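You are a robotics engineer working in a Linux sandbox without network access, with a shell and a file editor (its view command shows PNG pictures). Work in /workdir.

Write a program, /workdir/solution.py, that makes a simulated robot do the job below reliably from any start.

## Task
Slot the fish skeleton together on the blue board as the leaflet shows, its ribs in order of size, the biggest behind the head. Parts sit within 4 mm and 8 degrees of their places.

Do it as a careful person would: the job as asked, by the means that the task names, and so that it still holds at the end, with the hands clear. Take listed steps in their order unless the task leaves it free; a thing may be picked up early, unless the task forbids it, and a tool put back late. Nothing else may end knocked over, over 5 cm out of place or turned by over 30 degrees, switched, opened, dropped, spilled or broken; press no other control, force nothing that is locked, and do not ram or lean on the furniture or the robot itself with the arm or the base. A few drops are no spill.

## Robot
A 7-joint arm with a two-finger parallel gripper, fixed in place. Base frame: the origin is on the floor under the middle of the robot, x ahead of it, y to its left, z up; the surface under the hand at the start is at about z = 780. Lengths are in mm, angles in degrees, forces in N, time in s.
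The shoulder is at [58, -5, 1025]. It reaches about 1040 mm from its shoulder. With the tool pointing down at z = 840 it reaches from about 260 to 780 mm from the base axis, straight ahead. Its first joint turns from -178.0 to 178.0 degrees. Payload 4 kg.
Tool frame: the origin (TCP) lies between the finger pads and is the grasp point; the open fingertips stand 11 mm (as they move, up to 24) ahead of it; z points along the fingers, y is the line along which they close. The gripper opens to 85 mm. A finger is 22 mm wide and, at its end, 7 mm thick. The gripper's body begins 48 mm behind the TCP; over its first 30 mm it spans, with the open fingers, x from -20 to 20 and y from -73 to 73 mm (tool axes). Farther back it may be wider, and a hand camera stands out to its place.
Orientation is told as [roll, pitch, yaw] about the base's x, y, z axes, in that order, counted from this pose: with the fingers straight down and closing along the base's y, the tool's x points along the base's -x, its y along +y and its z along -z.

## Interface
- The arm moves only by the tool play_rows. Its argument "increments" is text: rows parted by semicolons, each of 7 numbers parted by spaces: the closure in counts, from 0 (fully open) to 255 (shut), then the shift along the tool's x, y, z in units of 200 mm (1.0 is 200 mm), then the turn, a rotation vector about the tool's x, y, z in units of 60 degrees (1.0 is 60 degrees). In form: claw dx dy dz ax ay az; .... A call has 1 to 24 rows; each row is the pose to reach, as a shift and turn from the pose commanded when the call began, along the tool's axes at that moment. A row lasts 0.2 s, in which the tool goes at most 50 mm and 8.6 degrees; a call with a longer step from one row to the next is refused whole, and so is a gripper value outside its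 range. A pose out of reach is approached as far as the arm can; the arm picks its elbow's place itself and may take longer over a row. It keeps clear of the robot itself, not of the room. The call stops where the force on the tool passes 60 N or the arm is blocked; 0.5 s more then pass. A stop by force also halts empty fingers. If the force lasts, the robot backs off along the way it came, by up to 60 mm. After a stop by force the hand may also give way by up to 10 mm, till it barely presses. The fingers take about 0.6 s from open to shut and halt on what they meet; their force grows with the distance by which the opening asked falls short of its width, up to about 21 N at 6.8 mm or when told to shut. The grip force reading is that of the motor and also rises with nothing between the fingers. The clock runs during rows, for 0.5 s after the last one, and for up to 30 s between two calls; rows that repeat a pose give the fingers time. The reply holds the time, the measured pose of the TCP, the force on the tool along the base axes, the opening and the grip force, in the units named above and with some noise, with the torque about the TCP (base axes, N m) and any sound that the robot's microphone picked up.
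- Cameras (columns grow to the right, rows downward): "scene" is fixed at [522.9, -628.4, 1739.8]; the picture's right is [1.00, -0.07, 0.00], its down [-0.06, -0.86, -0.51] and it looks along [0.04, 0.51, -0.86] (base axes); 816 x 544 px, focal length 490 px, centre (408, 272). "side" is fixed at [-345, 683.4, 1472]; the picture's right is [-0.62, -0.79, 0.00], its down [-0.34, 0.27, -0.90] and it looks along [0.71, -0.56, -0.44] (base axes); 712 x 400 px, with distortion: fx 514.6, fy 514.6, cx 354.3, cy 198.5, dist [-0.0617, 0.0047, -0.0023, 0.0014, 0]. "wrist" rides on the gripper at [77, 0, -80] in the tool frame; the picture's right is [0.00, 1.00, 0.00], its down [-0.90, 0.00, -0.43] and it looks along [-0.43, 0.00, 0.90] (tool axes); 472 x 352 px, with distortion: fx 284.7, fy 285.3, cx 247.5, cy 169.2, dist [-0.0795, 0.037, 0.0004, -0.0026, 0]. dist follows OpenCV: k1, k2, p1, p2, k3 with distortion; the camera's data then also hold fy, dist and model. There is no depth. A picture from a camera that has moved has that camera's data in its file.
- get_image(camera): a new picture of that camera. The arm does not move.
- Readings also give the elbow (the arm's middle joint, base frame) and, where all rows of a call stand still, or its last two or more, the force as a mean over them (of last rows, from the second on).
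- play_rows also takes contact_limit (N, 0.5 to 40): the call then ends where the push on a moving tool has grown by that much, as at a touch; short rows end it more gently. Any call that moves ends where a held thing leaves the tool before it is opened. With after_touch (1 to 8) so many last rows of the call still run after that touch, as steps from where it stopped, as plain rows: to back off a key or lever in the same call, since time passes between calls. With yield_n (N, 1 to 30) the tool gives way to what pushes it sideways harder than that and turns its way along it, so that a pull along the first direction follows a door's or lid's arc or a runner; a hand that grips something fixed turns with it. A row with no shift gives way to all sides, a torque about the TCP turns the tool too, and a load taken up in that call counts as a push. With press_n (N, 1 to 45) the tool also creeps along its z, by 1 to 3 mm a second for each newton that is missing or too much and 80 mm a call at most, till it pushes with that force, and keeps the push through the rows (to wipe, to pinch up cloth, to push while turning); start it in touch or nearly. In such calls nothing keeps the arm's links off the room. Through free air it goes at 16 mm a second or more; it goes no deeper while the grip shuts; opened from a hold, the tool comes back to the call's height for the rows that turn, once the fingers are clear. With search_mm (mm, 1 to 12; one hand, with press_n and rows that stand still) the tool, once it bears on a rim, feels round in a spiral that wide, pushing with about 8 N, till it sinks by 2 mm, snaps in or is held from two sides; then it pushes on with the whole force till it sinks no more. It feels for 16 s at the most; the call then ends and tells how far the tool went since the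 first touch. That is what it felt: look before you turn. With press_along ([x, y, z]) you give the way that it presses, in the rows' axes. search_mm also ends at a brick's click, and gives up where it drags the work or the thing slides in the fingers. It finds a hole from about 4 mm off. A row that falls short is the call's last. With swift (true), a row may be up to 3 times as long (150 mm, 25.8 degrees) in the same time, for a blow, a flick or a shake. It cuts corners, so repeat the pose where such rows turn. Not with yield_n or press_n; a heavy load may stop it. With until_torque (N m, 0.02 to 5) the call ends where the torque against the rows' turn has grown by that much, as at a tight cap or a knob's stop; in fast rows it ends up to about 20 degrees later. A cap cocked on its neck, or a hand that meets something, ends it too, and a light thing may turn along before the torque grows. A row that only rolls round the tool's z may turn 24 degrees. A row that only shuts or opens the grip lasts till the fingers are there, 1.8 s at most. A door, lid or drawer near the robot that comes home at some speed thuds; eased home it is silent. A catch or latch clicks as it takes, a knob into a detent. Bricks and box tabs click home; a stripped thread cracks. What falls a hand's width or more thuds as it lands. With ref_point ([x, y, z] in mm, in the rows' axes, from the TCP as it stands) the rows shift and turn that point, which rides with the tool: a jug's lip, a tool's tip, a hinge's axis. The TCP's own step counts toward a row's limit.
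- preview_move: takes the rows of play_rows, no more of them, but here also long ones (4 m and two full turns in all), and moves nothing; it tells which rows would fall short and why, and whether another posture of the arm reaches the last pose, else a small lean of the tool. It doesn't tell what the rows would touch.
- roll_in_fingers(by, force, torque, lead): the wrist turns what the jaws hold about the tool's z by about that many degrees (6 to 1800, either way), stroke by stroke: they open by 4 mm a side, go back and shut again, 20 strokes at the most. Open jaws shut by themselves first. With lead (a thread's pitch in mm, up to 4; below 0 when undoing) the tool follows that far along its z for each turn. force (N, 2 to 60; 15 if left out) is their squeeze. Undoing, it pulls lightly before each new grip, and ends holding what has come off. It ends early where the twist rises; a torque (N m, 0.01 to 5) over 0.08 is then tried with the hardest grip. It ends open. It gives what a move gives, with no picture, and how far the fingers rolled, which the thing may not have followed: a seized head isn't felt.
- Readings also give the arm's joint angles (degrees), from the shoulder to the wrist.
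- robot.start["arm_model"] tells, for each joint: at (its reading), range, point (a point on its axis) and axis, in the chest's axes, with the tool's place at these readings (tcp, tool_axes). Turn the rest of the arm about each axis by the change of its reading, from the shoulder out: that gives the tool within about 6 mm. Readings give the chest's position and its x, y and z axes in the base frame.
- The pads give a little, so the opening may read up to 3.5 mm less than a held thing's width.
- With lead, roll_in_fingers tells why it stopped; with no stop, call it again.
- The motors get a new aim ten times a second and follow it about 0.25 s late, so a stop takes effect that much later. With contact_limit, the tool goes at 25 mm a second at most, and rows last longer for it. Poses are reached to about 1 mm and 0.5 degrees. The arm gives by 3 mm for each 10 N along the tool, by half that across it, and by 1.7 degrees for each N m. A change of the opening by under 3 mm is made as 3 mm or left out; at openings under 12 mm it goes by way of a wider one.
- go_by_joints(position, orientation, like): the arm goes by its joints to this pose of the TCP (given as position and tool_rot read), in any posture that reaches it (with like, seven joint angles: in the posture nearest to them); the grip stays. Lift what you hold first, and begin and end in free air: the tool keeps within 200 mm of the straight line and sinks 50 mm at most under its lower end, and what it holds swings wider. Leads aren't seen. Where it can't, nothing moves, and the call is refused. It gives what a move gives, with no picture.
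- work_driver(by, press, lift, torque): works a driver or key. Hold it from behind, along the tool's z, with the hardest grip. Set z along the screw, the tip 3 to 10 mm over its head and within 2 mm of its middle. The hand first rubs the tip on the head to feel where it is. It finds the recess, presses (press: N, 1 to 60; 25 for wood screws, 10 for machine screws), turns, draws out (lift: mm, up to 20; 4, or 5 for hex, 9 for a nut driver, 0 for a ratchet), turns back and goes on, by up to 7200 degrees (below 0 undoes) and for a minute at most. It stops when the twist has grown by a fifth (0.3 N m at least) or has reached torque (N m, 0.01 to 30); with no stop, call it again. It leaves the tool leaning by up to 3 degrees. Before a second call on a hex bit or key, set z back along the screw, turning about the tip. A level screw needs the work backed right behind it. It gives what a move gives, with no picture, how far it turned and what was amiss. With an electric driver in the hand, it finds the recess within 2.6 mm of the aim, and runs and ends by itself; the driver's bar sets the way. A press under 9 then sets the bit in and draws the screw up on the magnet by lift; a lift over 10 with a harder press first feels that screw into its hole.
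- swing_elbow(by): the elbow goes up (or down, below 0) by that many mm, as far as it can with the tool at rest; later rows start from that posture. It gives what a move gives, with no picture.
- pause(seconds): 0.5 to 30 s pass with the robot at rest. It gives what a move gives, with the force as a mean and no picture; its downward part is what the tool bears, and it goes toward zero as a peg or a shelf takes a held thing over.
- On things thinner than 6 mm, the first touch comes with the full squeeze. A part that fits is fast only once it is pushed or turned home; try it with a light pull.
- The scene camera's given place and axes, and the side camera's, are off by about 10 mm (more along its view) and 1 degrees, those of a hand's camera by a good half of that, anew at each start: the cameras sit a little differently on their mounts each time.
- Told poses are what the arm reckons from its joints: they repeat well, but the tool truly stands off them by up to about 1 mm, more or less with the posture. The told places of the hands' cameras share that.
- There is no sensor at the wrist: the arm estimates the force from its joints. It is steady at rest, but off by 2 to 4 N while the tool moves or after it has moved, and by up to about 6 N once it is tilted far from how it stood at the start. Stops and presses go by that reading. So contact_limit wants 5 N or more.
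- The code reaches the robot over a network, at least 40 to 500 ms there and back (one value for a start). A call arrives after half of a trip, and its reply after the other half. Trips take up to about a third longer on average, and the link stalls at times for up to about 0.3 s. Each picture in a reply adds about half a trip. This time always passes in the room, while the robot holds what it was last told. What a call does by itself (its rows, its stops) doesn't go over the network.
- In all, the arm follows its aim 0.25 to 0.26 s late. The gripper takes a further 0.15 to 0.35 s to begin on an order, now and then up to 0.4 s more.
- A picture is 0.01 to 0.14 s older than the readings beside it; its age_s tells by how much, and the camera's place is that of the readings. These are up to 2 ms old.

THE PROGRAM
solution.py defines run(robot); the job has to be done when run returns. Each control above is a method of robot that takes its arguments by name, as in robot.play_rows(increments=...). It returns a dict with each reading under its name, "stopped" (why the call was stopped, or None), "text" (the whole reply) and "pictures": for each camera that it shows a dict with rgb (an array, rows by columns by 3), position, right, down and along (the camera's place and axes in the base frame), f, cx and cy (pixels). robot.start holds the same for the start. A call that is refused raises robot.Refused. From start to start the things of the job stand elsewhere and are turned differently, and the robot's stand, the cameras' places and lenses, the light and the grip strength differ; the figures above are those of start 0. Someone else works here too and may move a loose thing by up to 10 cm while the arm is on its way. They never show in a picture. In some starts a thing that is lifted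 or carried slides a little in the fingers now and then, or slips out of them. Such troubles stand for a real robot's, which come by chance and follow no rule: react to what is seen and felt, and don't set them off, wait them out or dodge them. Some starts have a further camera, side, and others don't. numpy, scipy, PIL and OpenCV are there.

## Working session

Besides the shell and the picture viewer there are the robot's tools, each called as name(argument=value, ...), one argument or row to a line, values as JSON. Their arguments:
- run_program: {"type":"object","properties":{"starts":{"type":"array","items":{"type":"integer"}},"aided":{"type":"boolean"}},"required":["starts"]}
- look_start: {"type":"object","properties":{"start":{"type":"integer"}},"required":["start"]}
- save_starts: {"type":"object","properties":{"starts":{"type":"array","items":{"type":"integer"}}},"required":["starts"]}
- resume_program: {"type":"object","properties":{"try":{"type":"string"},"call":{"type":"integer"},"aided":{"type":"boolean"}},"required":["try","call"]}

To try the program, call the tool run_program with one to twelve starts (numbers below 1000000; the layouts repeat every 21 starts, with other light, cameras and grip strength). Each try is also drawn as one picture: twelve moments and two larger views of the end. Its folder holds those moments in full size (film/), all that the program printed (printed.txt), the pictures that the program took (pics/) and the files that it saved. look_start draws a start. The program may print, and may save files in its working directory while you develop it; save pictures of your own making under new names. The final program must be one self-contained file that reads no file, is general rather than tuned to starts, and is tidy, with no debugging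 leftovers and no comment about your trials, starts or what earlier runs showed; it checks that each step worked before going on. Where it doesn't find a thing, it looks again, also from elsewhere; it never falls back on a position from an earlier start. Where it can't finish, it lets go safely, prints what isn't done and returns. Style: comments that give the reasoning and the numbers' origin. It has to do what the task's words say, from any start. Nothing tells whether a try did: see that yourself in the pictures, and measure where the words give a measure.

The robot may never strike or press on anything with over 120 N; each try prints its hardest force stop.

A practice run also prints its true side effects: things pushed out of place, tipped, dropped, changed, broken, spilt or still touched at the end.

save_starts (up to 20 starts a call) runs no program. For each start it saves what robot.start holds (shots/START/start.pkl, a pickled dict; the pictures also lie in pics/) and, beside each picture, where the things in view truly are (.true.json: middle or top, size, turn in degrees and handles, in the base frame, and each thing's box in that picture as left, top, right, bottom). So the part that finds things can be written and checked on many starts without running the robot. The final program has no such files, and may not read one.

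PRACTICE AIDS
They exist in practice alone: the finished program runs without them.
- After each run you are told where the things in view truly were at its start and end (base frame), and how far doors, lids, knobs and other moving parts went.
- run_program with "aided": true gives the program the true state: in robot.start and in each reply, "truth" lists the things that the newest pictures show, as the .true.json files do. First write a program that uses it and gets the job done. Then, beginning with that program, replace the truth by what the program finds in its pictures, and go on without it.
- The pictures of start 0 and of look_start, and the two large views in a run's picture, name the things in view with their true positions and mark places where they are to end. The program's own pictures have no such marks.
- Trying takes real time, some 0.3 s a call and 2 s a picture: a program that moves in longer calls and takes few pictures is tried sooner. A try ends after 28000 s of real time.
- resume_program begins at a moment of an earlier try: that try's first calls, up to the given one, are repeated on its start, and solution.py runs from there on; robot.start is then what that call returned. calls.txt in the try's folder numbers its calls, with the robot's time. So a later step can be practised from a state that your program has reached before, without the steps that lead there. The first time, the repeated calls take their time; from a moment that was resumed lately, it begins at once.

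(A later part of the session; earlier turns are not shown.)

run_program(
  starts=[11,19,9,12],
  aided=true,
)

```text
start 11: the program ran to its end; ended at 863 s after 414 calls; force stops 0; side effects: none; picture: runs/017_start11/film.png
truly, at the start (base frame, mm): fish backbone middle [726.0, 23.0, 838.0], turned -83.0 degrees; fish rib middle [550.0, 438.0, 833.0], turned -72.0 degrees; fish rib middle [562.0, 402.0, 855.0], turned -72.0 degrees; fish rib middle [574.0, 366.0, 819.0], turned -72.0 degrees; fish rib middle [585.0, 329.0, 842.0], turned -72.0 degrees; fish rib middle [597.0, 293.0, 828.0], turned -72.0 degrees; forked prop middle [637.0, 434.0, 829.0], turned -72.0 degrees; plywood seaweed middle [664.0, 353.0, 821.0], turned -72.0 degrees; fish rib middle [669.0, -286.0, 846.0], turned -111.0 degrees; fish rib middle [656.0, -321.0, 823.0], turned -111.0 degrees; fish rib middle [642.0, -357.0, 851.0], turned -111.0 degrees; fish rib middle [629.0, -393.0, 837.0], turned -111.0 degrees; forked prop middle [742.0, -326.0, 829.0], turned -111.0 degrees; plywood seaweed middle [712.0, -406.0, 821.0], turned -111.0 degrees; slotted block middle [604.0, 376.0, 789.0], turned -72.0 degrees
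truly, at the end (base frame, mm): fish backbone middle [582.0, 5.0, 879.0], turned -90.0 degrees; fish rib middle [582.0, -29.0, 878.0], turned -90.0 degrees; fish rib middle [582.0, 106.0, 878.0], turned -90.0 degrees; fish rib middle [582.0, -110.0, 878.0], turned -90.0 degrees; fish rib middle [582.0, 25.0, 878.0], turned -90.0 degrees; fish rib middle [582.0, -56.0, 878.0], turned -90.0 degrees; forked prop middle [582.0, -158.0, 829.0], turned -90.0 degrees; plywood seaweed middle [530.0, -75.0, 821.0], turned 90.0 degrees; fish rib middle [582.0, 52.0, 878.0], turned -90.0 degrees; fish rib middle [582.0, -83.0, 878.0], turned -90.0 degrees; fish rib middle [582.0, 79.0, 878.0], turned 90.0 degrees; fish rib middle [582.0, -2.0, 878.0], turned -90.0 degrees; forked prop middle [582.0, 158.0, 829.0], turned -90.0 degrees; plywood seaweed middle [634.0, 75.0, 821.0], turned -90.0 degrees; blue display board middle [582.0, 0.0, 789.0], turned -90.0 degrees; grooved strip middle [726.0, 18.0, 789.0], turned -83.0 degrees

start 19: the program ran to its end; ended at 1116 s after 471 calls; force stops 0; side effects: none; picture: runs/017_start19/film.png
truly, at the start (base frame, mm): fish backbone middle [718.0, 61.0, 838.0], turned -96.0 degrees; fish rib middle [465.0, 431.0, 833.0], turned -79.0 degrees; fish rib middle [472.0, 394.0, 855.0], turned -79.0 degrees; fish rib middle [479.0, 357.0, 819.0], turned -79.0 degrees; fish rib middle [487.0, 319.0, 842.0], turned -79.0 degrees; fish rib middle [494.0, 282.0, 828.0], turned -79.0 degrees; forked prop middle [551.0, 417.0, 829.0], turned -79.0 degrees; plywood seaweed middle [567.0, 333.0, 821.0], turned -79.0 degrees; fish rib middle [673.0, -277.0, 846.0], turned -105.0 degrees; fish rib middle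 [663.0, -313.0, 823.0], turned -105.0 degrees; fish rib middle [653.0, -350.0, 851.0], turned -105.0 degrees; fish rib middle [643.0, -387.0, 837.0], turned -105.0 degrees; forked prop middle [749.0, -310.0, 829.0], turned -105.0 degrees; plywood seaweed middle [727.0, -392.0, 821.0], turned -105.0 degrees; slotted block middle [511.0, 363.0, 789.0], turned -79.0 degrees; blue display board middle [582.0, 0.0, 789.0], turned -90.0 degrees
truly, at the end (base frame, mm): fish backbone middle [582.0, 4.0, 879.0], turned -90.0 degrees; fish rib middle [582.0, -29.0, 878.0], turned -90.0 degrees; fish rib middle [582.0, 106.0, 878.0], turned -90.0 degrees; fish rib middle [582.0, -110.0, 878.0], turned -90.0 degrees; fish rib middle [582.0, 25.0, 878.0], turned -88.0 degrees; fish rib middle [582.0, -56.0, 878.0], turned -90.0 degrees; forked prop middle [582.0, 158.0, 829.0], turned -90.0 degrees; plywood seaweed middle [530.0, -75.0, 821.0], turned 90.0 degrees; fish rib middle [582.0, 52.0, 878.0], turned -90.0 degrees; fish rib middle [582.0, -83.0, 878.0], turned -90.0 degrees; fish rib middle [582.0, 79.0, 878.0], turned -90.0 degrees; fish rib middle [582.0, -2.0, 878.0], turned -90.0 degrees; forked prop middle [582.0, -158.0, 829.0], turned -90.0 degrees; plywood seaweed middle [634.0, 75.0, 821.0], turned -90.0 degrees; blue display board middle [582.0, 0.0, 789.0], turned -90.0 degrees; grooved strip middle [717.0, 57.0, 789.0], turned -96.0 degrees

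start 9: the program ran to its end; ended at 68 s after 28 calls; force stops 0; side effects: none; picture: runs/017_start9/film.png
truly, at the start (base frame, mm): fish backbone middle [763.0, 11.0, 838.0], turned -81.0 degrees; fish rib middle [513.0, 379.0, 833.0], turned -111.0 degrees; fish rib middle [499.0, 344.0, 855.0], turned -111.0 degrees; fish rib middle [486.0, 309.0, 819.0], turned -111.0 degrees; fish rib middle [472.0, 273.0, 842.0], turned -111.0 degrees; fish rib middle [458.0, 238.0, 828.0], turned -111.0 degrees; forked prop middle [578.0, 321.0, 829.0], turned -111.0 degrees; plywood seaweed middle [548.0, 242.0, 821.0], turned -111.0 degrees; fish rib middle [583.0, -381.0, 846.0], turned -56.0 degrees; fish rib middle [604.0, -413.0, 823.0], turned -56.0 degrees; fish rib middle [626.0, -444.0, 851.0], turned -56.0 degrees; fish rib middle [647.0, -475.0, 837.0], turned -56.0 degrees; forked prop middle [657.0, -345.0, 829.0], turned -56.0 degrees; plywood seaweed middle [705.0, -415.0, 821.0], turned -56.0 degrees; blue display board middle [582.0, -50.0, 789.0], turned -90.0 degrees; slotted block middle [515.0, 297.0, 789.0], turned -111.0 degrees
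truly, at the end (base frame, mm): fish backbone middle [763.0, 11.0, 838.0], turned -81.0 degrees; fish rib middle [513.0, 379.0, 833.0], turned -111.0 degrees; fish rib middle [499.0, 344.0, 855.0], turned -111.0 degrees; fish rib middle [486.0, 309.0, 819.0], turned -111.0 degrees; fish rib middle [472.0, 273.0, 842.0], turned -111.0 degrees; fish rib middle [458.0, 238.0, 828.0], turned -111.0 degrees; forked prop middle [578.0, 321.0, 829.0], turned -111.0 degrees; plywood seaweed middle [548.0, 242.0, 821.0], turned -111.0 degrees; fish rib middle [583.0, -381.0, 846.0], turned -56.0 degrees; fish rib middle [604.0, -413.0, 823.0], turned -56.0 degrees; fish rib middle [626.0, -444.0, 851.0], turned -56.0 degrees; fish rib middle [647.0, -475.0, 837.0], turned -56.0 degrees; forked prop middle [657.0, -345.0, 829.0], turned -56.0 degrees; plywood seaweed middle [705.0, -415.0, 821.0], turned -56.0 degrees; blue display board middle [582.0, -50.0, 789.0], turned -90.0 degrees; grooved strip middle [763.0, 6.0, 789.0], turned -81.0 degrees
CRASH Trouble("the strip didn't fit where it was seen")

start 12: the program ran to its end; ended at 2630 s after 848 calls; force stops 0; side effects: none; picture: runs/017_start12/film.png
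truly, at the start (base frame, mm): fish backbone middle [758.0, -90.0, 838.0], turned -94.0 degrees; fish rib middle [608.0, 358.0, 833.0], turned -120.0 degrees; fish rib middle [589.0, 325.0, 855.0], turned -120.0 degrees; fish rib middle [570.0, 292.0, 819.0], turned -120.0 degrees; fish rib middle [551.0, 259.0, 842.0], turned -120.0 degrees; fish rib middle [532.0, 227.0, 828.0], turned -120.0 degrees; forked prop middle [663.0, 290.0, 829.0], turned -120.0 degrees; plywood seaweed middle [621.0, 216.0, 821.0], turned -120.0 degrees; fish rib middle [585.0, -392.0, 846.0], turned -128.0 degrees; fish rib middle [562.0, -422.0, 823.0], turned -128.0 degrees; fish rib middle [539.0, -452.0, 851.0], turned -128.0 degrees; fish rib middle [516.0, -482.0, 837.0], turned -128.0 degrees; forked prop middle [643.0, -451.0, 829.0], turned -128.0 degrees; plywood seaweed middle [591.0, -519.0, 821.0], turned -128.0 degrees; blue display board middle [582.0, -100.0, 789.0], turned -90.0 degrees; slotted block middle [597.0, 276.0, 789.0], turned -120.0 degrees
truly, at the end (base frame, mm): fish backbone middle [526.0, -89.0, 858.0], turned -88.0 degrees; fish rib middle [528.0, -123.0, 858.0], turned -87.0 degrees; fish rib middle [522.0, 12.0, 854.0], turned -87.0 degrees; fish rib middle [522.0, -206.0, 866.0], turned -127.0 degrees; fish rib middle [525.0, -69.0, 856.0], turned -87.0 degrees; fish rib middle [529.0, -150.0, 858.0], turned -88.0 degrees; forked prop middle [560.0, 65.0, 826.0], turned -89.0 degrees; plywood seaweed middle [527.0, -167.0, 821.0], turned 89.0 degrees; fish rib middle [524.0, -42.0, 856.0], turned -86.0 degrees; fish rib middle [530.0, -177.0, 859.0], turned -88.0 degrees; fish rib middle [523.0, -15.0, 855.0], turned -87.0 degrees; fish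 rib middle [526.0, -96.0, 857.0], turned -87.0 degrees; forked prop middle [572.0, -251.0, 832.0], turned -89.0 degrees; plywood seaweed middle [636.0, -18.0, 821.0], turned -91.0 degrees; blue display board middle [583.0, -92.0, 789.0], turned -91.0 degrees; grooved strip middle [758.0, -95.0, 789.0], turned -94.0 degrees
```

```bash
cd /workdir && P="plan|INJECTED|IN HAND|MOVED|searched|left the|TROUBLE|FOUND|not found|drag|lay down|GAVE|NOT DONE|Error|Trouble|gauged|edges|in hand|bed"; for s in 11 19 9; do echo == $s; grep -E "$P" runs/017_start$s/notes.txt | cut -c1-210; done; grep -A1 elbow runs/017_start11/notes.txt | head -8; grep -c elbow runs/017_start11/notes.txt; head -20 runs/017_start9/notes.txt
```

```text
== 11
plan [['rib 2', 'travel', 0.5]] /workdir/runs/017_start11
   [91] TRUTH IN HAND plywood seaweed [-0.89  0.57 33.9 ] -> [-1.38 -0.13 37.29] yaw 172.0 tilt 2
   [92] TRUTH IN HAND plywood seaweed [-1.38 -0.13 37.29] -> [-1.2   0.13 40.5 ] yaw 90.0 tilt 1
[101 215s] gauged 6.64
[108 225s] grip seaweed edges [ 0.    0.17 -0.98] [0.   0.98 0.17] 0 (20.39, 4.21, board)
[117 245s] in hand [ 0.52 -0.52  0.55] [ 0.31 -0.1  -0.09] 0.73
[120 252s] in hand [-0.37 -0.05 -0.1 ] [-0.02  0.02  0.06] 0.77
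   [157] TRUTH IN HAND fish rib 140 [-0.03 -0.28 73.1 ] -> [-0.13  0.03 78.4 ] yaw -90.0 tilt 1
   [177] INJECTED ['rib 2', 'travel', 0.5]
[177 359s] TROUBLE it slipped out of the fingers
   [178] TRUTH MOVED fish rib 131 [646. -48. 803.] -175.0 -> [646. -48. 801.] -147.0 tilt 90
[198 396s] FOUND rib 2 [648.12 -49.36 802.81] [645.29 -46.85 800.4 ] [-0.75  0.67 -0.  ] [ 0.01  0.01 -1.  ] 0.97 (0.95, 0.95, 0.97, 0.18)
[198 396s] grip rib 2 edges [0.   0.91 0.42] [ 0.    0.42 -0.91] 0 (77.04, 3.44, None)
   [204] TRUTH MOVED fish rib 131 [646. -48. 801.] -147.0 -> [646. -48. 801.] 178.0 tilt 90
[204 418s] bed True False -2
   [205] TRUTH MOVED fish rib 131 [646. -48. 801.] 178.0 -> [646. -48. 801.] -149.0 tilt 90
   [206] TRUTH MOVED fish rib 131 [646. -48. 801.] -149.0 -> [646. -47. 801.] 21.0 tilt 90
[207 423s] lay down [ 526.16 -373.    802.5 ] [-0.21 -0.36 -0.91]
[224 468s] FOUND rib 2 [ 524.51 -376.17  795.78] [ 524.41 -374.54  781.92] [-0.5  -0.86 -0.  ] [ 0. -0.  1.] 0.99 (0.98, 0.99, 0.99, 0.95)
[224 468s] grip rib 2 edges [ 0.   -0.74 -0.67] [ 0.   -0.67  0.74] 0 (24.76, 3.40, board)
[230 493s] bed True True 0.24
   [232] TRUTH MOVED fish rib 131 [ 525. -375.  783.] 56.0 -> [ 524. -374.  783.] 147.0 tilt 90
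   [234] TEXT ['stopped in row 4: the held thing left the tool; the commanded pose is now the measured one']
[234 500s] TROUBLE it slipped out of the fingers
[249 526s] FOUND rib 2 [ 524.3  -372.66  796.51] [ 524.35 -371.38  781.82] [-0.55 -0.84 -0.  ] [-0. -0.  1.] 0.96 (0.95, 0.95, 0.96, 0.95)
[249 526s] grip rib 2 edges [ 0.   -0.74 -0.67] [ 0.   -0.67  0.74] 0 (24.73, 3.40, board)
[255 552s] bed True True 0.04
   [257] TRUTH MOVED fish rib 131 [ 525. -372.  783.] 56.0 -> [ 525. -371.  783.] -36.0 tilt 90
   [269] TRUTH IN HAND fish rib 140 [ 8.32  0.67 54.67] -> [27.37  0.21 38.71] yaw -90.0 tilt 0
   [343] TRUTH IN HAND fish rib 95 [-0.77  0.34 49.9 ] -> [-0.67 -0.3  53.2 ] yaw -90.0 tilt 0
[413 861s] NOT DONE ()
== 19
plan [['prop', 'travel', 0.6], ['rib 5', 'travel', 0.95]] /workdir/runs/017_start19
   [49] INJECTED ['prop', 'travel', 0.6]
[49 122s] TROUBLE it slipped out of the fingers
[67 158s] FOUND prop [601.37 -10.66 803.2 ] [606.63 -15.57 800.83] [ 0.7  -0.71  0.  ] [-0.01 -0.    1.  ] 1.00 (1.00, 1.00, 1.00, 1.00)
[67 158s] grip prop edges [ 0. -1. -0.] [ 0. -0.  1.] 0 (75.47, 3.47, None)
   [73] TRUTH MOVED forked prop [608. -16. 801.] -59.0 -> [608. -16. 801.] -73.0 tilt 90
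[73 181s] bed True False -2
   [74] TRUTH MOVED forked prop [608. -16. 801.] -73.0 -> [608. -16. 801.] -57.0 tilt 90
   [75] TRUTH MOVED forked prop [608. -16. 801.] -57.0 -> [608. -16. 801.] -4.0 tilt 90
[76 187s] lay down [ 533.95 -352.8   803.5 ] [-0. -0. -1.]
[93 228s] FOUND prop [ 552.72 -321.5   791.05] [ 549.62 -325.03  782.67] [-0.5  -0.87  0.  ] [0. 0. 1.] 0.97 (0.97, 0.97, 0.97, 0.97)
[93 228s] grip prop edges [ 0.   -0.74 -0.67] [ 0.    0.67 -0.74] 0 (21.81, 3.41, board)
[99 249s] bed True True 0.32
   [101] TRUTH MOVED forked prop [ 550. -326.  783.] -134.0 -> [ 550. -326.  783.] 143.0 tilt 90
[104 260s] in hand [0.31 2.24 0.81] [-1.75 -0.43  0.12] 0.68
[107 268s] in hand [0.06 0.32 0.55] [ 0.34  0.   -0.31] 0.87
[111 281s] gauged 1.03
   [141] TRUTH MOVED forked prop [582. 159. 830.] -90.0 -> [582. 157. 830.] -90.0 tilt 1
[169 410s] grip seaweed edges [ 0.    0.19 -0.98] [0.   0.98 0.19] 0 (24.94, 8.00, board)
[178 432s] in hand [ 0.03 -0.89  0.76] [-0.35  0.1  -0.18] 0.74
[181 440s] in hand [-0.21 -0.62  0.1 ] [-0.13  0.01  0.14] 0.77
   [294] INJECTED ['rib 5', 'travel', 0.95]
   [294] TRUTH MOVED fish rib 113 [582.  25. 878.] -90.0 -> [582.  25. 878.] -88.0 tilt 2
[294 685s] TROUBLE it slipped out of the fingers
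   [295] TRUTH MOVED fish rib 113 [582.  25. 878.] -88.0 -> [582.  25. 878.] -88.0 tilt 0
   [295] TRUTH MOVED fish rib 104 [631.  20. 822.] -81.0 -> [635.  26. 801.] 46.0 tilt 90
[314 727s] FOUND rib 5 [637.33  24.52 809.22] [634.6   26.63 800.09] [0.81 0.59 0.01] [ 0.01  0.   -1.  ] 0.98 (0.97, 0.95, 0.82, 0.98)
[314 727s] drag rib 5 [637.66  24.86 830.4 ] [-0.37  0.21 -0.91] [ 14.76 -83.71   0.  ] 8
   [320] TRUTH MOVED fish rib 104 [635.  26. 801.] 46.0 -> [635.  26. 801.] 20.0 tilt 90
   [321] TRUTH MOVED fish rib 104 [635.  26. 801.] 20.0 -> [645. -39. 801.] -50.0 tilt 90
[321 755s] dragged [ 14.3 -84.8  -0.2] (-1.60, 3.00, 5.00)
   [322] TRUTH MOVED fish rib 104 [645. -39. 801.] -50.0 -> [645. -39. 801.] 79.0 tilt 90
[338 792s] FOUND rib 5 [649.65 -32.85 805.45] [644.17 -38.   800.3 ] [0.76 0.65 0.  ] [-0. -0.  1.] 1.00 (1.00, 1.00)
[338 792s] grip rib 5 edges [ 0.   -0.91 -0.42] [ 0.   -0.42  0.91] 0 (77.06, 3.46, None)
   [343] TRUTH MOVED fish rib 104 [645. -39. 801.] 79.0 -> [645. -39. 801.] 172.0 tilt 90
[343 811s] bed True False -2
   [345] TRUTH MOVED fish rib 104 [645. -39. 801.] 172.0 -> [644. -38. 801.] 120.0 tilt 90
[346 816s] lay down [ 548.83 -327.03  804.3 ] [ 0.21  0.37 -0.91]
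[364 863s] FOUND rib 5 [ 549.3  -326.14  794.19] [ 549.71 -324.7   782.73] [-0.51 -0.86 -0.01] [-0.01 -0.    1.  ] 1.00 (1.00, 1.00, 1.00, 0.87)
[364 863s] grip rib 5 edges [ 0.   -0.74 -0.67] [ 0.   -0.67  0.74] 0 (23.46, 3.40, board)
[370 889s] bed True False -2
   [372] TRUTH MOVED fish rib 104 [ 550. -325.  783.] -115.0 -> [ 550. -325.  783.] 146.0 tilt 90
   [383] TRUTH IN HAND fish backbone [-30.82   0.19  64.12] -> [ 4.8   0.22 32.09] yaw -90.0 tilt 0
   [383] TRUTH IN HAND fish rib 113 [-18.13   0.19  79.61] -> [17.49  0.21 47.58] yaw -88.0 tilt 0
   [384] TRUTH IN HAND fish backbone [ 4.8   0.22 32.09] -> [13.16 -0.3  24.32] yaw -90.0 tilt 0
   [384] TRUTH IN HAND fish rib 113 [17.49  0.21 47.58] -> [25.74 -0.31 39.9 ] yaw -88.0 tilt 0
   [384] TRUTH IN HAND fish rib 122 [35.63  0.22 67.58] -> [43.74 -0.32 60.02] yaw -90.0 tilt 0
   [463] TRUTH MOVED forked prop [582. 157. 830.] -90.0 -> [582. 159. 829.] -90.0 tilt 1
[470 1113s] NOT DONE ()
== 9
plan [['seaweed', 'travel', 0.9], ['rib 8', 'travel', 0.15]] /workdir/runs/017_start9
    raise Trouble("the %s didn't fit where it was seen" % base.name)
fish.Trouble: the strip didn't fit where it was seen
[7 21s] elbow (-19.00, 25.30, 33.90, 53.10, -18.10, 85.40, 10.30) (231.00, -65.90, 1404.10) [ 530.8 -343.  1193.1]
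   [8] TEXT ['out of reach, approached as far as the arm can: row 1']
--
[10 31s] elbow (-1.90, 35.00, 27.60, 78.30, -16.20, 70.80, -104.40) (303.90, -13.80, 1368.00) [ 560.2 -160.   952.2]
   [11] TEXT ['out of reach, approached as far as the arm can: row 1']
--
[15 40s] elbow (3.00, 43.30, -25.20, 65.50, 17.50, 74.70, -11.90) (346.00, 8.90, 1332.80) [614.8 151.8 942.8]
   [16] TEXT ['out of reach, approached as far as the arm can: row 1']
9
plan [['seaweed', 'travel', 0.9], ['rib 8', 'travel', 0.15]] /workdir/runs/017_start9
   TRUTH fish backbone [763.  11. 838.] -81.0
   TRUTH blue display board [582. -50. 789.] -90.0
   TRUTH slotted block [515. 297. 789.] -111.0
   TRUTH grooved strip [763.   6. 789.] -81.0
   TRUTH slotted block [ 642. -410.  789.] -56.0
[9 30s] elbow (-2.10, 38.10, 37.20, 75.80, -22.80, 73.60, -94.90) (322.10, -17.10, 1354.00) [ 556.5 -204.6  952.5]
   [10] TEXT ['out of reach, approached as far as the arm can: row 1']
[10 32s]   -> (-17.60, 34.90, 8.70, 75.30, -5.30, 70.20, -108.20) (289.10, -78.10, 1369.00) [ 556.  -204.3  952.8]
[14 41s] elbow (-3.40, 41.80, -28.90, 69.50, 19.80, 73.30, -9.70) (336.80, -22.80, 1341.00) [609.9 108.4 943.4]
   [15] TEXT ['out of reach, approached as far as the arm can: row 1']
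[15 42s]   -> (-0.50, 40.60, -22.60, 69.60, 15.40, 72.40, -6.70) (332.00, -8.00, 1346.00) [609.9 108.2 943.9]
[21 54s] elbow (-38.20, 40.60, -41.60, 75.40, 26.70, 73.60, 101.40) (267.90, -172.80, 1346.90) [ 570.9 -146.3  952.6]
   [22] TEXT ['out of reach, approached as far as the arm can: row 1']
[22 56s]   -> (-19.40, 34.50, -5.60, 76.30, 3.30, 69.20, 118.80) (281.80, -84.00, 1372.10) [ 571.2 -146.2  952.3]
[25 59s] calibrated [ 2.45 -3.78  0.9 ] [-0.03  0.69  0.78] [582.28 -49.77 797.94] 90.05 0.99
[28 67s] identify ((strip, 0.41), (strip, 0.40))
Traceback (most recent call last):
  File "/workdir/dev/wrap.py", line 78, in run
    try: (main or fish.run)(spy)
```

View /workdir/runs/017_start12/film.png

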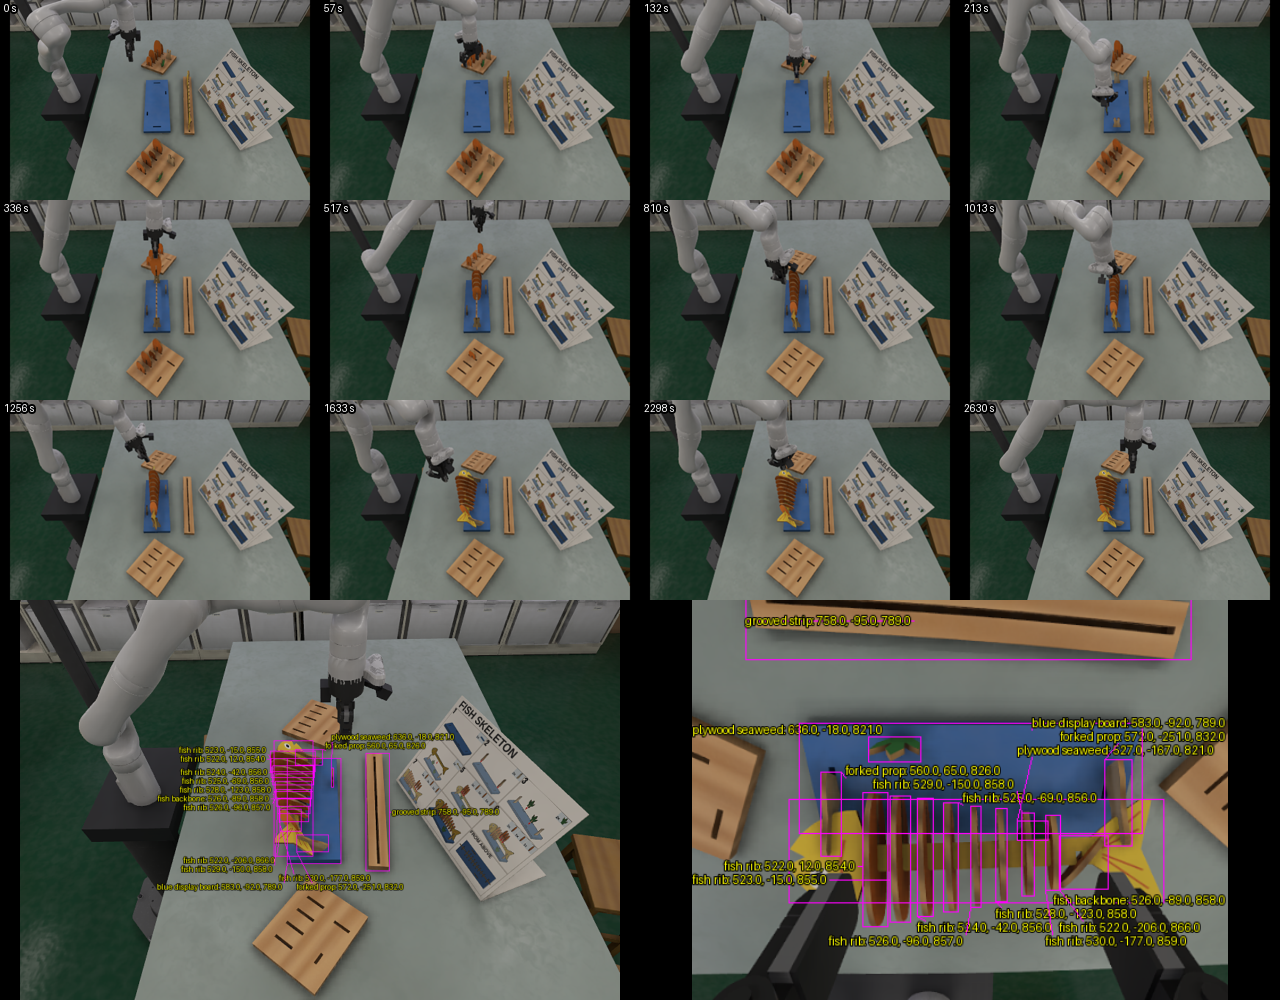

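```bash
cd /workdir && P="plan|INJECTED|IN HAND|MOVED|searched|left the|TROUBLE|FOUND|not found|drag|lay down|GAVE|NOT DONE|Error|Trouble|gauged|grip |in hand|bed"; grep -E "$P" runs/017_start12/notes.txt | cut -c1-230 | head -90
```

```text
plan [] /workdir/runs/017_start12
[41 96s] grip prop faces [ 0. -0. -1.] [1. 0. 0.] 0.00 (3.12, 8.00, board)
   [49] TRUTH IN HAND forked prop [-0.49 -0.64 38.7 ] -> [-0.5  -0.75 41.5 ] yaw -90.0 tilt 0
[61 139s] grip prop faces [ 0.1  -0.   -0.99] [0.99 0.   0.1 ] 0.00 (3.39, 8.00, board)
[80 178s] grip seaweed faces [ 0.  0. -1.] [-1.  0.  0.] 0.00 (3.71, 8.00, board)
[101 226s] grip seaweed edges [ 0.    0.09 -1.  ] [0.   1.   0.09] 0 (15.91, 8.00, board)
[110 248s] in hand [ 0.09 -0.58 -0.2 ] [ 0.14  0.41 -0.2 ] 0.77
[113 256s] in hand [-0.13  0.05  0.39] [0.11 0.08 0.08] 0.77
[122 274s] grip backbone faces [ 0. -0. -1.] [1. 0. 0.] 0.00 (3.43, 8.00, board)
[141 314s] grip rib 1 faces [ 0. -0. -1.] [1. 0. 0.] 0.00 (3.86, 8.00, board)
[160 351s] grip rib 2 faces [ 0. -0. -1.] [1. 0. 0.] 0.00 (4.43, 8.00, board)
[179 391s] grip rib 3 faces [ 0. -0. -1.] [1. 0. 0.] 0.00 (3.51, 8.00, board)
[198 430s] grip rib 4 faces [ 0. -0. -1.] [1. 0. 0.] 0.00 (4.02, 8.00, board)
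[217 470s] grip rib 5 faces [ 0. -0. -1.] [1. 0. 0.] 0.00 (4.06, 8.00, board)
[236 509s] grip rib 6 faces [ 0. -0. -1.] [1. 0. 0.] 0.00 (5.65, 8.00, board)
[255 550s] grip rib 7 faces [ 0. -0. -1.] [1. 0. 0.] 0.00 (4.58, 8.00, board)
[274 590s] grip rib 8 faces [ 0. -0. -1.] [1. 0. 0.] 0.00 (2.62, 8.00, board)
[293 629s] grip rib 9 faces [ 0. -0. -1.] [1. 0. 0.] 0.00 (6.73, 8.00, board)
   [304] TEXT ['stopped in row 4: the held thing left the tool; the commanded pose is now the measured one']
[304 655s] TROUBLE it slipped out of the fingers
[325 698s] FOUND rib 9 [ 576.79 -208.03  881.  ] [ 580.71 -211.61  888.85] [0.   0.63 0.77] [ 0.02  0.77 -0.63] 0.92 (0.92, 0.92, 0.92, 0.27)
[325 698s] drag rib 9 [ 580.71 -211.61  917.57] [-0. -0. -1.] [-122.16  -44.46    0.  ] 13
   [329] TRUTH MOVED fish rib 68 [ 582. -212.  889.] -90.0 -> [ 582. -212.  889.] -96.0 tilt 50
   [329] TRUTH MOVED fish rib 77 [ 582. -183.  878.] -90.0 -> [ 582. -182.  878.] -90.0 tilt 3
   [330] TRUTH MOVED fish backbone [582. -96. 879.] -90.0 -> [582. -94. 879.] -90.0 tilt 0
   [331] TRUTH MOVED fish backbone [582. -94. 879.] -90.0 -> [569. -97. 881.] -90.0 tilt 9
   [331] TRUTH MOVED fish rib 95 [ 582. -129.  878.] -90.0 -> [ 569. -130.  880.] -90.0 tilt 9
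   [331] TRUTH MOVED fish rib 140 [582.   6. 878.] -90.0 -> [569.   5. 880.] -90.0 tilt 9
   [331] TRUTH MOVED fish rib 68 [ 582. -212.  889.] -96.0 -> [ 568. -213.  890.] -98.0 tilt 43
   [331] TRUTH MOVED fish rib 113 [582. -75. 878.] -90.0 -> [569. -76. 880.] -90.0 tilt 9
   [331] TRUTH MOVED fish rib 86 [ 582. -156.  878.] -90.0 -> [ 569. -157.  880.] -90.0 tilt 9
   [331] TRUTH MOVED forked prop [582.  58. 830.] -90.0 -> [577.  57. 832.] -90.0 tilt 8
   [331] TRUTH MOVED fish rib 122 [582. -48. 878.] -90.0 -> [569. -49. 880.] -90.0 tilt 9
   [331] TRUTH MOVED fish rib 77 [ 582. -182.  878.] -90.0 -> [ 569. -184.  880.] -90.0 tilt 9
   [331] TRUTH MOVED fish rib 131 [582. -21. 878.] -90.0 -> [569. -22. 880.] -90.0 tilt 9
   [331] TRUTH MOVED fish rib 104 [ 582. -102.  878.] -90.0 -> [ 569. -103.  880.] -90.0 tilt 9
   [331] TRUTH MOVED forked prop [ 582. -258.  830.] -90.0 -> [ 577. -259.  832.] -90.0 tilt 8
[332 723s] dragged [-123.1  -44.1  -69.7] (0.60, -0.30, -0.90)
[357 774s] not found backbone [568.42  58.69 912.81] [582.06 -94.25 889.08] [-0.11  0.05  0.99] [0.99 0.08 0.11] 0.33 (0.33, 0.16, 0.11, 0.12)
[357 774s] not found backbone [570.59  41.69 856.45] [582.06 -94.25 889.08] [-0.11  0.05  0.99] [0.99 0.08 0.11] 0.33 (0.33, 0.04, 0.09, 0.07)
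[357 774s] not found backbone [564.46  28.34 795.  ] [582.06 -94.25 889.08] [-0.11  0.05  0.99] [0.99 0.08 0.11] 0.33 (0.33, 0.07, 0.07, 0.12)
[357 774s] not found rib 8 [563.97 -61.36 872.02] [547.91 -51.12 879.91] [-0.02  0.94  0.35] [ 0.8  -0.2   0.56] 0.24 (0.22, 0.11, 0.19, 0.15, 0.17, 0.16, 0.10, 0.21, 0.24, 0.15, 0.18, 0.18, 0.21, 0.14, 0.13, 0.08, 0.21, 0.22, 0.1
[357 774s] not found rib 8 [583.16  57.07 825.67] [578.69  57.19 819.9 ] [ 0.14  0.02 -0.99] [ 0.   -1.   -0.02] 0.44 (0.30, 0.16, 0.18, 0.22, 0.27, 0.26, 0.27, 0.17, 0.15, 0.24, 0.21, 0.26, 0.21, 0.37, 0.38, 0.29, 0.03, 0.39, 0.2
[357 774s] not found rib 6 [540.53  42.87 903.48] [542.98 -10.01 890.37] [ 0.05 -0.67 -0.74] [1.   0.06 0.02] 0.33 (0.30, 0.18, 0.18, 0.20, 0.27, 0.22, 0.06, 0.20, 0.15, 0.12, 0.14, 0.14, 0.16, 0.14, 0.33, 0.09, 0.16, 0.09, 0.16, 
[357 774s] not found prop [577.01 -30.75 809.13] [576.98  55.86 829.79] [-0.15 -0.02  0.99] [-0.05  1.    0.01] 0.45 (0.45, 0.05, 0.26, 0.28, 0.05, 0.26, 0.28, 0.00)
[357 774s] not found prop [573.48   4.58 943.5 ] [573.85   5.57 940.84] [ 0.08 -0.21 -0.97] [ 0.13 -0.97  0.22] 0.41 (0.19, 0.26, 0.17, 0.41, 0.19, 0.26, 0.17, 0.41)
[357 774s] not found prop [573.3  -57.24 915.5 ] [576.98  55.86 829.79] [-0.15 -0.02  0.99] [-0.05  1.    0.01] 0.45 (0.45, 0.36, 0.04, 0.11, 0.36, 0.04, 0.11, 0.22)
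[368 830s] not found backbone [ 568.17 -260.84  872.16] [578.79 -97.66 882.75] [ 0.03 -0.07  1.  ] [ 1.   -0.07 -0.04] 0.30 (0.30, 0.13, 0.09, 0.13)
[368 830s] not found rib 8 [ 560.94 -187.95  795.  ] [ 566.01 -193.37  881.85] [-0.17 -0.01  0.99] [-0.31  0.95 -0.04] 0.45 (0.28, 0.23, 0.26, 0.12, 0.04, 0.24, 0.24, 0.30, 0.11, 0.31, 0.32, 0.25, 0.23, 0.22, 0.29, 0.19, 0.26, 0.3
[368 830s] not found prop [ 565.42 -241.14  914.48] [ 562.61 -251.78  901.93] [ 0.03  0.67 -0.74] [-0.98  0.16  0.1 ] 0.29 (0.27, 0.29, 0.18, 0.23, 0.27, 0.29, 0.18, 0.23)
[380 870s] not found backbone [ 562.92 -256.9   891.92] [572.22 -98.19 889.15] [-0.18 -0.05  0.98] [ 0.98 -0.03  0.17] 0.32 (0.32, 0.17, 0.16, 0.19)
[380 870s] not found backbone [ 578.18 -260.56  815.62] [572.22 -98.19 889.15] [-0.18 -0.05  0.98] [ 0.98 -0.03  0.17] 0.32 (0.32, 0.20, 0.20, 0.13)
[380 870s] not found backbone [ 571.81 -114.58  875.57] [572.22 -98.19 889.15] [-0.18 -0.05  0.98] [ 0.98 -0.03  0.17] 0.32 (0.32, 0.20, 0.16, 0.17)
[380 870s] not found rib 8 [ 574.08 -263.37  822.72] [ 577.81 -255.2   822.78] [-0.17 -0.2   0.96] [-0.56  0.83  0.07] 0.49 (0.35, 0.33, 0.25, 0.19, 0.17, 0.11, 0.26, 0.21, 0.26, 0.15, 0.29, 0.11, 0.32, 0.27, 0.33, 0.37, 0.48, 0.4
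[380 870s] not found rib 1 [ 553.35 -198.05  953.31] [569.44  -3.59 877.23] [-0.2   0.1   0.98] [ 0.01  0.99 -0.1 ] 0.35 (0.35, 0.21, 0.23, 0.28, 0.17, 0.26, 0.22, 0.20, 0.26, 0.25, 0.24, 0.29, 0.32, 0.22, 0.18, 0.20, 0.25, 0.23, 
[380 870s] not found prop [ 571.48 -118.35  878.68] [ 579.47 -119.9   874.02] [-0.08 -0.22  0.97] [-0.46 -0.86 -0.23] 0.32 (0.32, 0.26, 0.29, 0.05, 0.32, 0.26, 0.29, 0.05)
[380 870s] not found prop [ 574.88 -152.41  861.56] [ 570.87 -154.    864.99] [ 0.17  0.51 -0.84] [ 0.98 -0.04  0.17] 0.35 (0.19, 0.25, 0.35, 0.25, 0.25, 0.35, 0.25, 0.27)
[380 870s] not found prop [ 578.91 -263.23  806.53] [ 589.18 -248.05  808.72] [ 0.65  0.67 -0.36] [ 0.74 -0.66  0.09] 0.38 (0.19, 0.25, 0.24, 0.38, 0.27, 0.25, 0.24, 0.38)
[380 870s] FOUND seaweed [ 578.41 -261.84  813.6 ] [ 528.62 -176.94  820.58] [0.   0.02 1.  ] [-1.    0.01  0.  ] 0.51 (0.51, 0.25, 0.48, 0.30)
[380 870s] not found backbone [ 562.92 -256.9   891.92] [572.22 -98.19 889.15] [-0.18 -0.05  0.98] [ 0.98 -0.03  0.17] 0.32 (0.32, 0.17, 0.15, 0.16)
[380 870s] not found backbone [ 578.18 -260.56  815.62] [572.22 -98.19 889.15] [-0.18 -0.05  0.98] [ 0.98 -0.03  0.17] 0.32 (0.32, 0.20, 0.11, 0.16)
[380 870s] not found backbone [ 571.81 -114.58  875.57] [572.22 -98.19 889.15] [-0.18 -0.05  0.98] [ 0.98 -0.03  0.17] 0.32 (0.32, 0.20, 0.20, 0.17)
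[380 870s] not found rib 8 [ 574.08 -263.37  822.72] [ 577.81 -255.2   822.78] [-0.17 -0.2   0.96] [-0.56  0.83  0.07] 0.49 (0.35, 0.37, 0.25, 0.25, 0.17, 0.11, 0.21, 0.21, 0.26, 0.15, 0.29, 0.12, 0.36, 0.27, 0.33, 0.37, 0.37, 0.4
[380 870s] not found rib 6 [ 553.35 -198.05  953.31] [ 565.08 -129.23  883.89] [ 0.06 -0.16  0.99] [-0.07  0.98  0.17] 0.36 (0.35, 0.21, 0.21, 0.20, 0.17, 0.25, 0.23, 0.23, 0.26, 0.22, 0.25, 0.23, 0.36, 0.26, 0.29, 0.26, 0.20, 0.2
[380 870s] not found prop [ 571.48 -118.35  878.68] [ 574.25 -118.88  876.82] [-0.1  -0.21  0.97] [-0.41 -0.88 -0.23] 0.21 (0.21, 0.13, 0.05, 0.00, 0.21, 0.13, 0.05, 0.00)
[380 870s] not found prop [ 574.88 -152.41  861.56] [ 569.95 -150.26  869.37] [-0.15 -0.32  0.93] [-0.99  0.01 -0.16] 0.33 (0.19, 0.14, 0.33, 0.30, 0.14, 0.33, 0.27, 0.30)
[380 870s] not found prop [ 578.91 -263.23  806.53] [ 589.18 -248.05  808.72] [ 0.65  0.67 -0.36] [ 0.74 -0.66  0.09] 0.38 (0.19, 0.25, 0.24, 0.38, 0.27, 0.25, 0.24, 0.38)
[391 925s] not found backbone [558.56   4.79 852.33] [571.15 -95.06 884.67] [-0.1   0.01  1.  ] [ 1.  -0.   0.1] 0.50 (0.50, 0.29, 0.19, 0.31)
[391 925s] not found rib 6 [569.33 -13.9  880.59] [563.89 -18.8  872.69] [-0.32  0.07  0.94] [-0.14  0.98 -0.12] 0.36 (0.15, 0.24, 0.19, 0.08, 0.19, 0.08, 0.14, 0.16, 0.07, 0.10, 0.09, 0.15, 0.11, 0.14, 0.18, 0.36, 0.15, 0.22, 0.2
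[391 925s] not found rib 9 [ 567.22 -201.87  883.84] [ 566.95 -213.68  890.61] [-0.13  0.67  0.73] [-0.11 -0.74  0.66] 0.97 (0.37, 0.22, 0.22, 0.27, 0.16, 0.19, 0.32, 0.16, 0.34, 0.23, 0.27, 0.19, 0.24, 0.25, 0.29, 0.32, 0.54, 0.4
[391 925s] not found rib 8 [ 567.22 -201.87  883.84] [ 569.15 -211.72  886.57] [-0.11  0.48  0.87] [ 0.52  0.78 -0.36] 0.58 (0.37, 0.22, 0.22, 0.27, 0.16, 0.19, 0.32, 0.16, 0.34, 0.23, 0.27, 0.19, 0.24, 0.25, 0.29, 0.32, 0.54, 0.4
[391 925s] not found rib 9 [ 567.22 -201.87  883.84] [ 566.66 -215.71  892.52] [-0.14  0.61  0.78] [ 0.22  0.79 -0.57] 0.57 (0.37, 0.22, 0.22, 0.27, 0.16, 0.19, 0.32, 0.16, 0.34, 0.23, 0.27, 0.19, 0.24, 0.25, 0.29, 0.32, 0.54, 0.4
[391 925s] not found rib 8 [ 567.22 -201.87  883.84] [ 568.22 -213.41  889.46] [-0.09  0.5   0.86] [ 0.64  0.69 -0.34] 0.56 (0.37, 0.22, 0.22, 0.27, 0.16, 0.19, 0.32, 0.16, 0.34, 0.23, 0.27, 0.19, 0.24, 0.25, 0.29, 0.32, 0.54, 0.4
[391 925s] not found rib 7 [ 567.22 -201.87  883.84] [ 567.42 -207.87  891.73] [-0.15  0.68  0.71] [ 0.61  0.63 -0.48] 0.54 (0.37, 0.22, 0.22, 0.27, 0.16, 0.19, 0.32, 0.16, 0.34, 0.23, 0.27, 0.19, 0.24, 0.25, 0.29, 0.32, 0.54, 0.4
[391 925s] not found rib 8 [ 567.22 -201.87  883.84] [ 568.72 -214.18  889.76] [-0.1   0.57  0.82] [ 0.51  0.73 -0.45] 0.50 (0.37, 0.22, 0.22, 0.27, 0.16, 0.19, 0.32, 0.16, 0.34, 0.23, 0.27, 0.19, 0.24, 0.25, 0.29, 0.32, 0.54, 0.4
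[391 925s] not found rib 6 [ 569.5  -159.43  870.22] [ 566.89 -131.09  879.06] [ 0.08 -0.01 -1.  ] [-0.02  1.   -0.01] 0.50 (0.37, 0.39, 0.43, 0.29, 0.16, 0.31, 0.26, 0.31, 0.34, 0.30, 0.41, 0.34, 0.46, 0.25, 0.28, 0.50, 0.38, 0.3
[391 925s] not found prop [579.19 -47.49 907.05] [576.79 -46.03 885.9 ] [ 0.19  0.04 -0.98] [-0.22 -0.97 -0.08] 0.34 (0.32, 0.34, 0.26, 0.22, 0.34, 0.26, 0.22, 0.30)
[391 925s] not found prop [ 569.16 -161.81  876.64] [ 579.57 -266.83  826.18] [ 0.23 -0.11 -0.97] [-0.71  0.66 -0.24] 0.38 (0.32, 0.30, 0.36, 0.19, 0.38, 0.30, 0.36, 0.19)
[402 980s] not found backbone [566.44  67.96 906.24] [576.44 -95.14 897.38] [-0.15  0.11  0.98] [0.99 0.06 0.15] 0.45 (0.45, 0.07, 0.10, 0.02)
[402 980s] not found backbone [569.99  41.82 855.83] [576.44 -95.14 897.38] [-0.15  0.11  0.98] [0.99 0.06 0.15] 0.45 (0.45, 0.12, 0.16, 0.14)
[402 980s] not found rib 2 [564.49 -15.84 871.4 ] [566.6  -18.59 875.28] [-0.01  0.03  1.  ] [-0.05  1.   -0.03] 0.57 (0.29, 0.40, 0.35, 0.30, 0.16, 0.57, 0.23, 0.31, 0.23, 0.29, 0.05, 0.25, 0.31, 0.30, 0.30, 0.21, 0.32, 0.29, 0.2
[402 980s] not found rib 9 [564.49 -15.84 871.4 ] [554.87 -29.48 852.5 ] [ 0.05 -0.01 -1.  ] [-0.47  0.88 -0.03] 0.42 (0.29, 0.40, 0.35, 0.30, 0.16, 0.57, 0.23, 0.31, 0.23, 0.29, 0.05, 0.25, 0.31, 0.30, 0.30, 0.21, 0.32, 0.29, 0.2
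[402 980s] not found rib 2 [583.05  57.04 834.35] [566.6  -18.59 875.28] [-0.01  0.03  1.  ] [-0.05  1.   -0.03] 0.57 (0.40, 0.31, 0.27, 0.24, 0.57, 0.23, 0.27, 0.30, 0.23, 0.26, 0.34, 0.24, 0.31, 0.16, 0.31, 0.25, 0.26, 0.44, 0.2
[402 980s] not found rib 7 [583.05  57.04 834.35] [574.63  60.84 835.95] [ 0.18  0.02 -0.98] [-0.27 -0.96 -0.07] 0.44 (0.40, 0.31, 0.27, 0.24, 0.57, 0.23, 0.27, 0.30, 0.23, 0.26, 0.34, 0.24, 0.31, 0.16, 0.31, 0.25, 0.26, 0.44, 0.2
[402 980s] not found prop [572.99 -20.62 831.47] [566.86 -31.22 847.81] [ 0.01 -0.09 -1.  ] [-1.    0.   -0.01] 0.49 (0.49, 0.14, 0.23, 0.32, 0.43, 0.49, 0.14, 0.23)
[413 1029s] not found backbone [567.5   62.84 900.99] [566.1  -88.93 875.14] [-0.16 -0.02  0.99] [ 0.99 -0.02  0.16] 0.40 (0.40, 0.04, 0.16, 0.17)
[413 1029s] not found backbone [570.03  36.93 824.43] [566.1  -88.93 875.14] [-0.16 -0.02  0.99] [ 0.99 -0.02  0.16] 0.40 (0.40, 0.20, 0.15, 0.13)
[413 1029s] not found rib 1 [567.03   6.09 871.78] [569.46   1.37 876.01] [-0.16 -0.04  0.99] [-0.04 -1.   -0.05] 0.79 (0.79, 0.76, 0.30, 0.12, 0.56, 0.11, 0.46, 0.11, 0.29, 0.17, 0.46, 0.43, 0.14, 0.18, 0.12, 0.16, 0.23, 0.21, 0.
[413 1029s] not found rib 1 [567.03   6.09 871.78] [569.51   1.4  875.93] [-0.16 -0.04  0.99] [0.05 1.   0.05] 0.76 (0.79, 0.76, 0.30, 0.12, 0.56, 0.11, 0.46, 0.11, 0.29, 0.17, 0.46, 0.43, 0.14, 0.18, 0.12, 0.16, 0.23, 0.21, 0.16,
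[413 1029s] not found rib 2 [567.03   6.09 871.78] [568.48   2.76 880.33] [-0.17 -0.06  0.98] [0.07 0.99 0.07] 0.56 (0.79, 0.76, 0.30, 0.12, 0.56, 0.11, 0.46, 0.11, 0.29, 0.17, 0.46, 0.43, 0.14, 0.18, 0.12, 0.16, 0.23, 0.21, 0.16,
```

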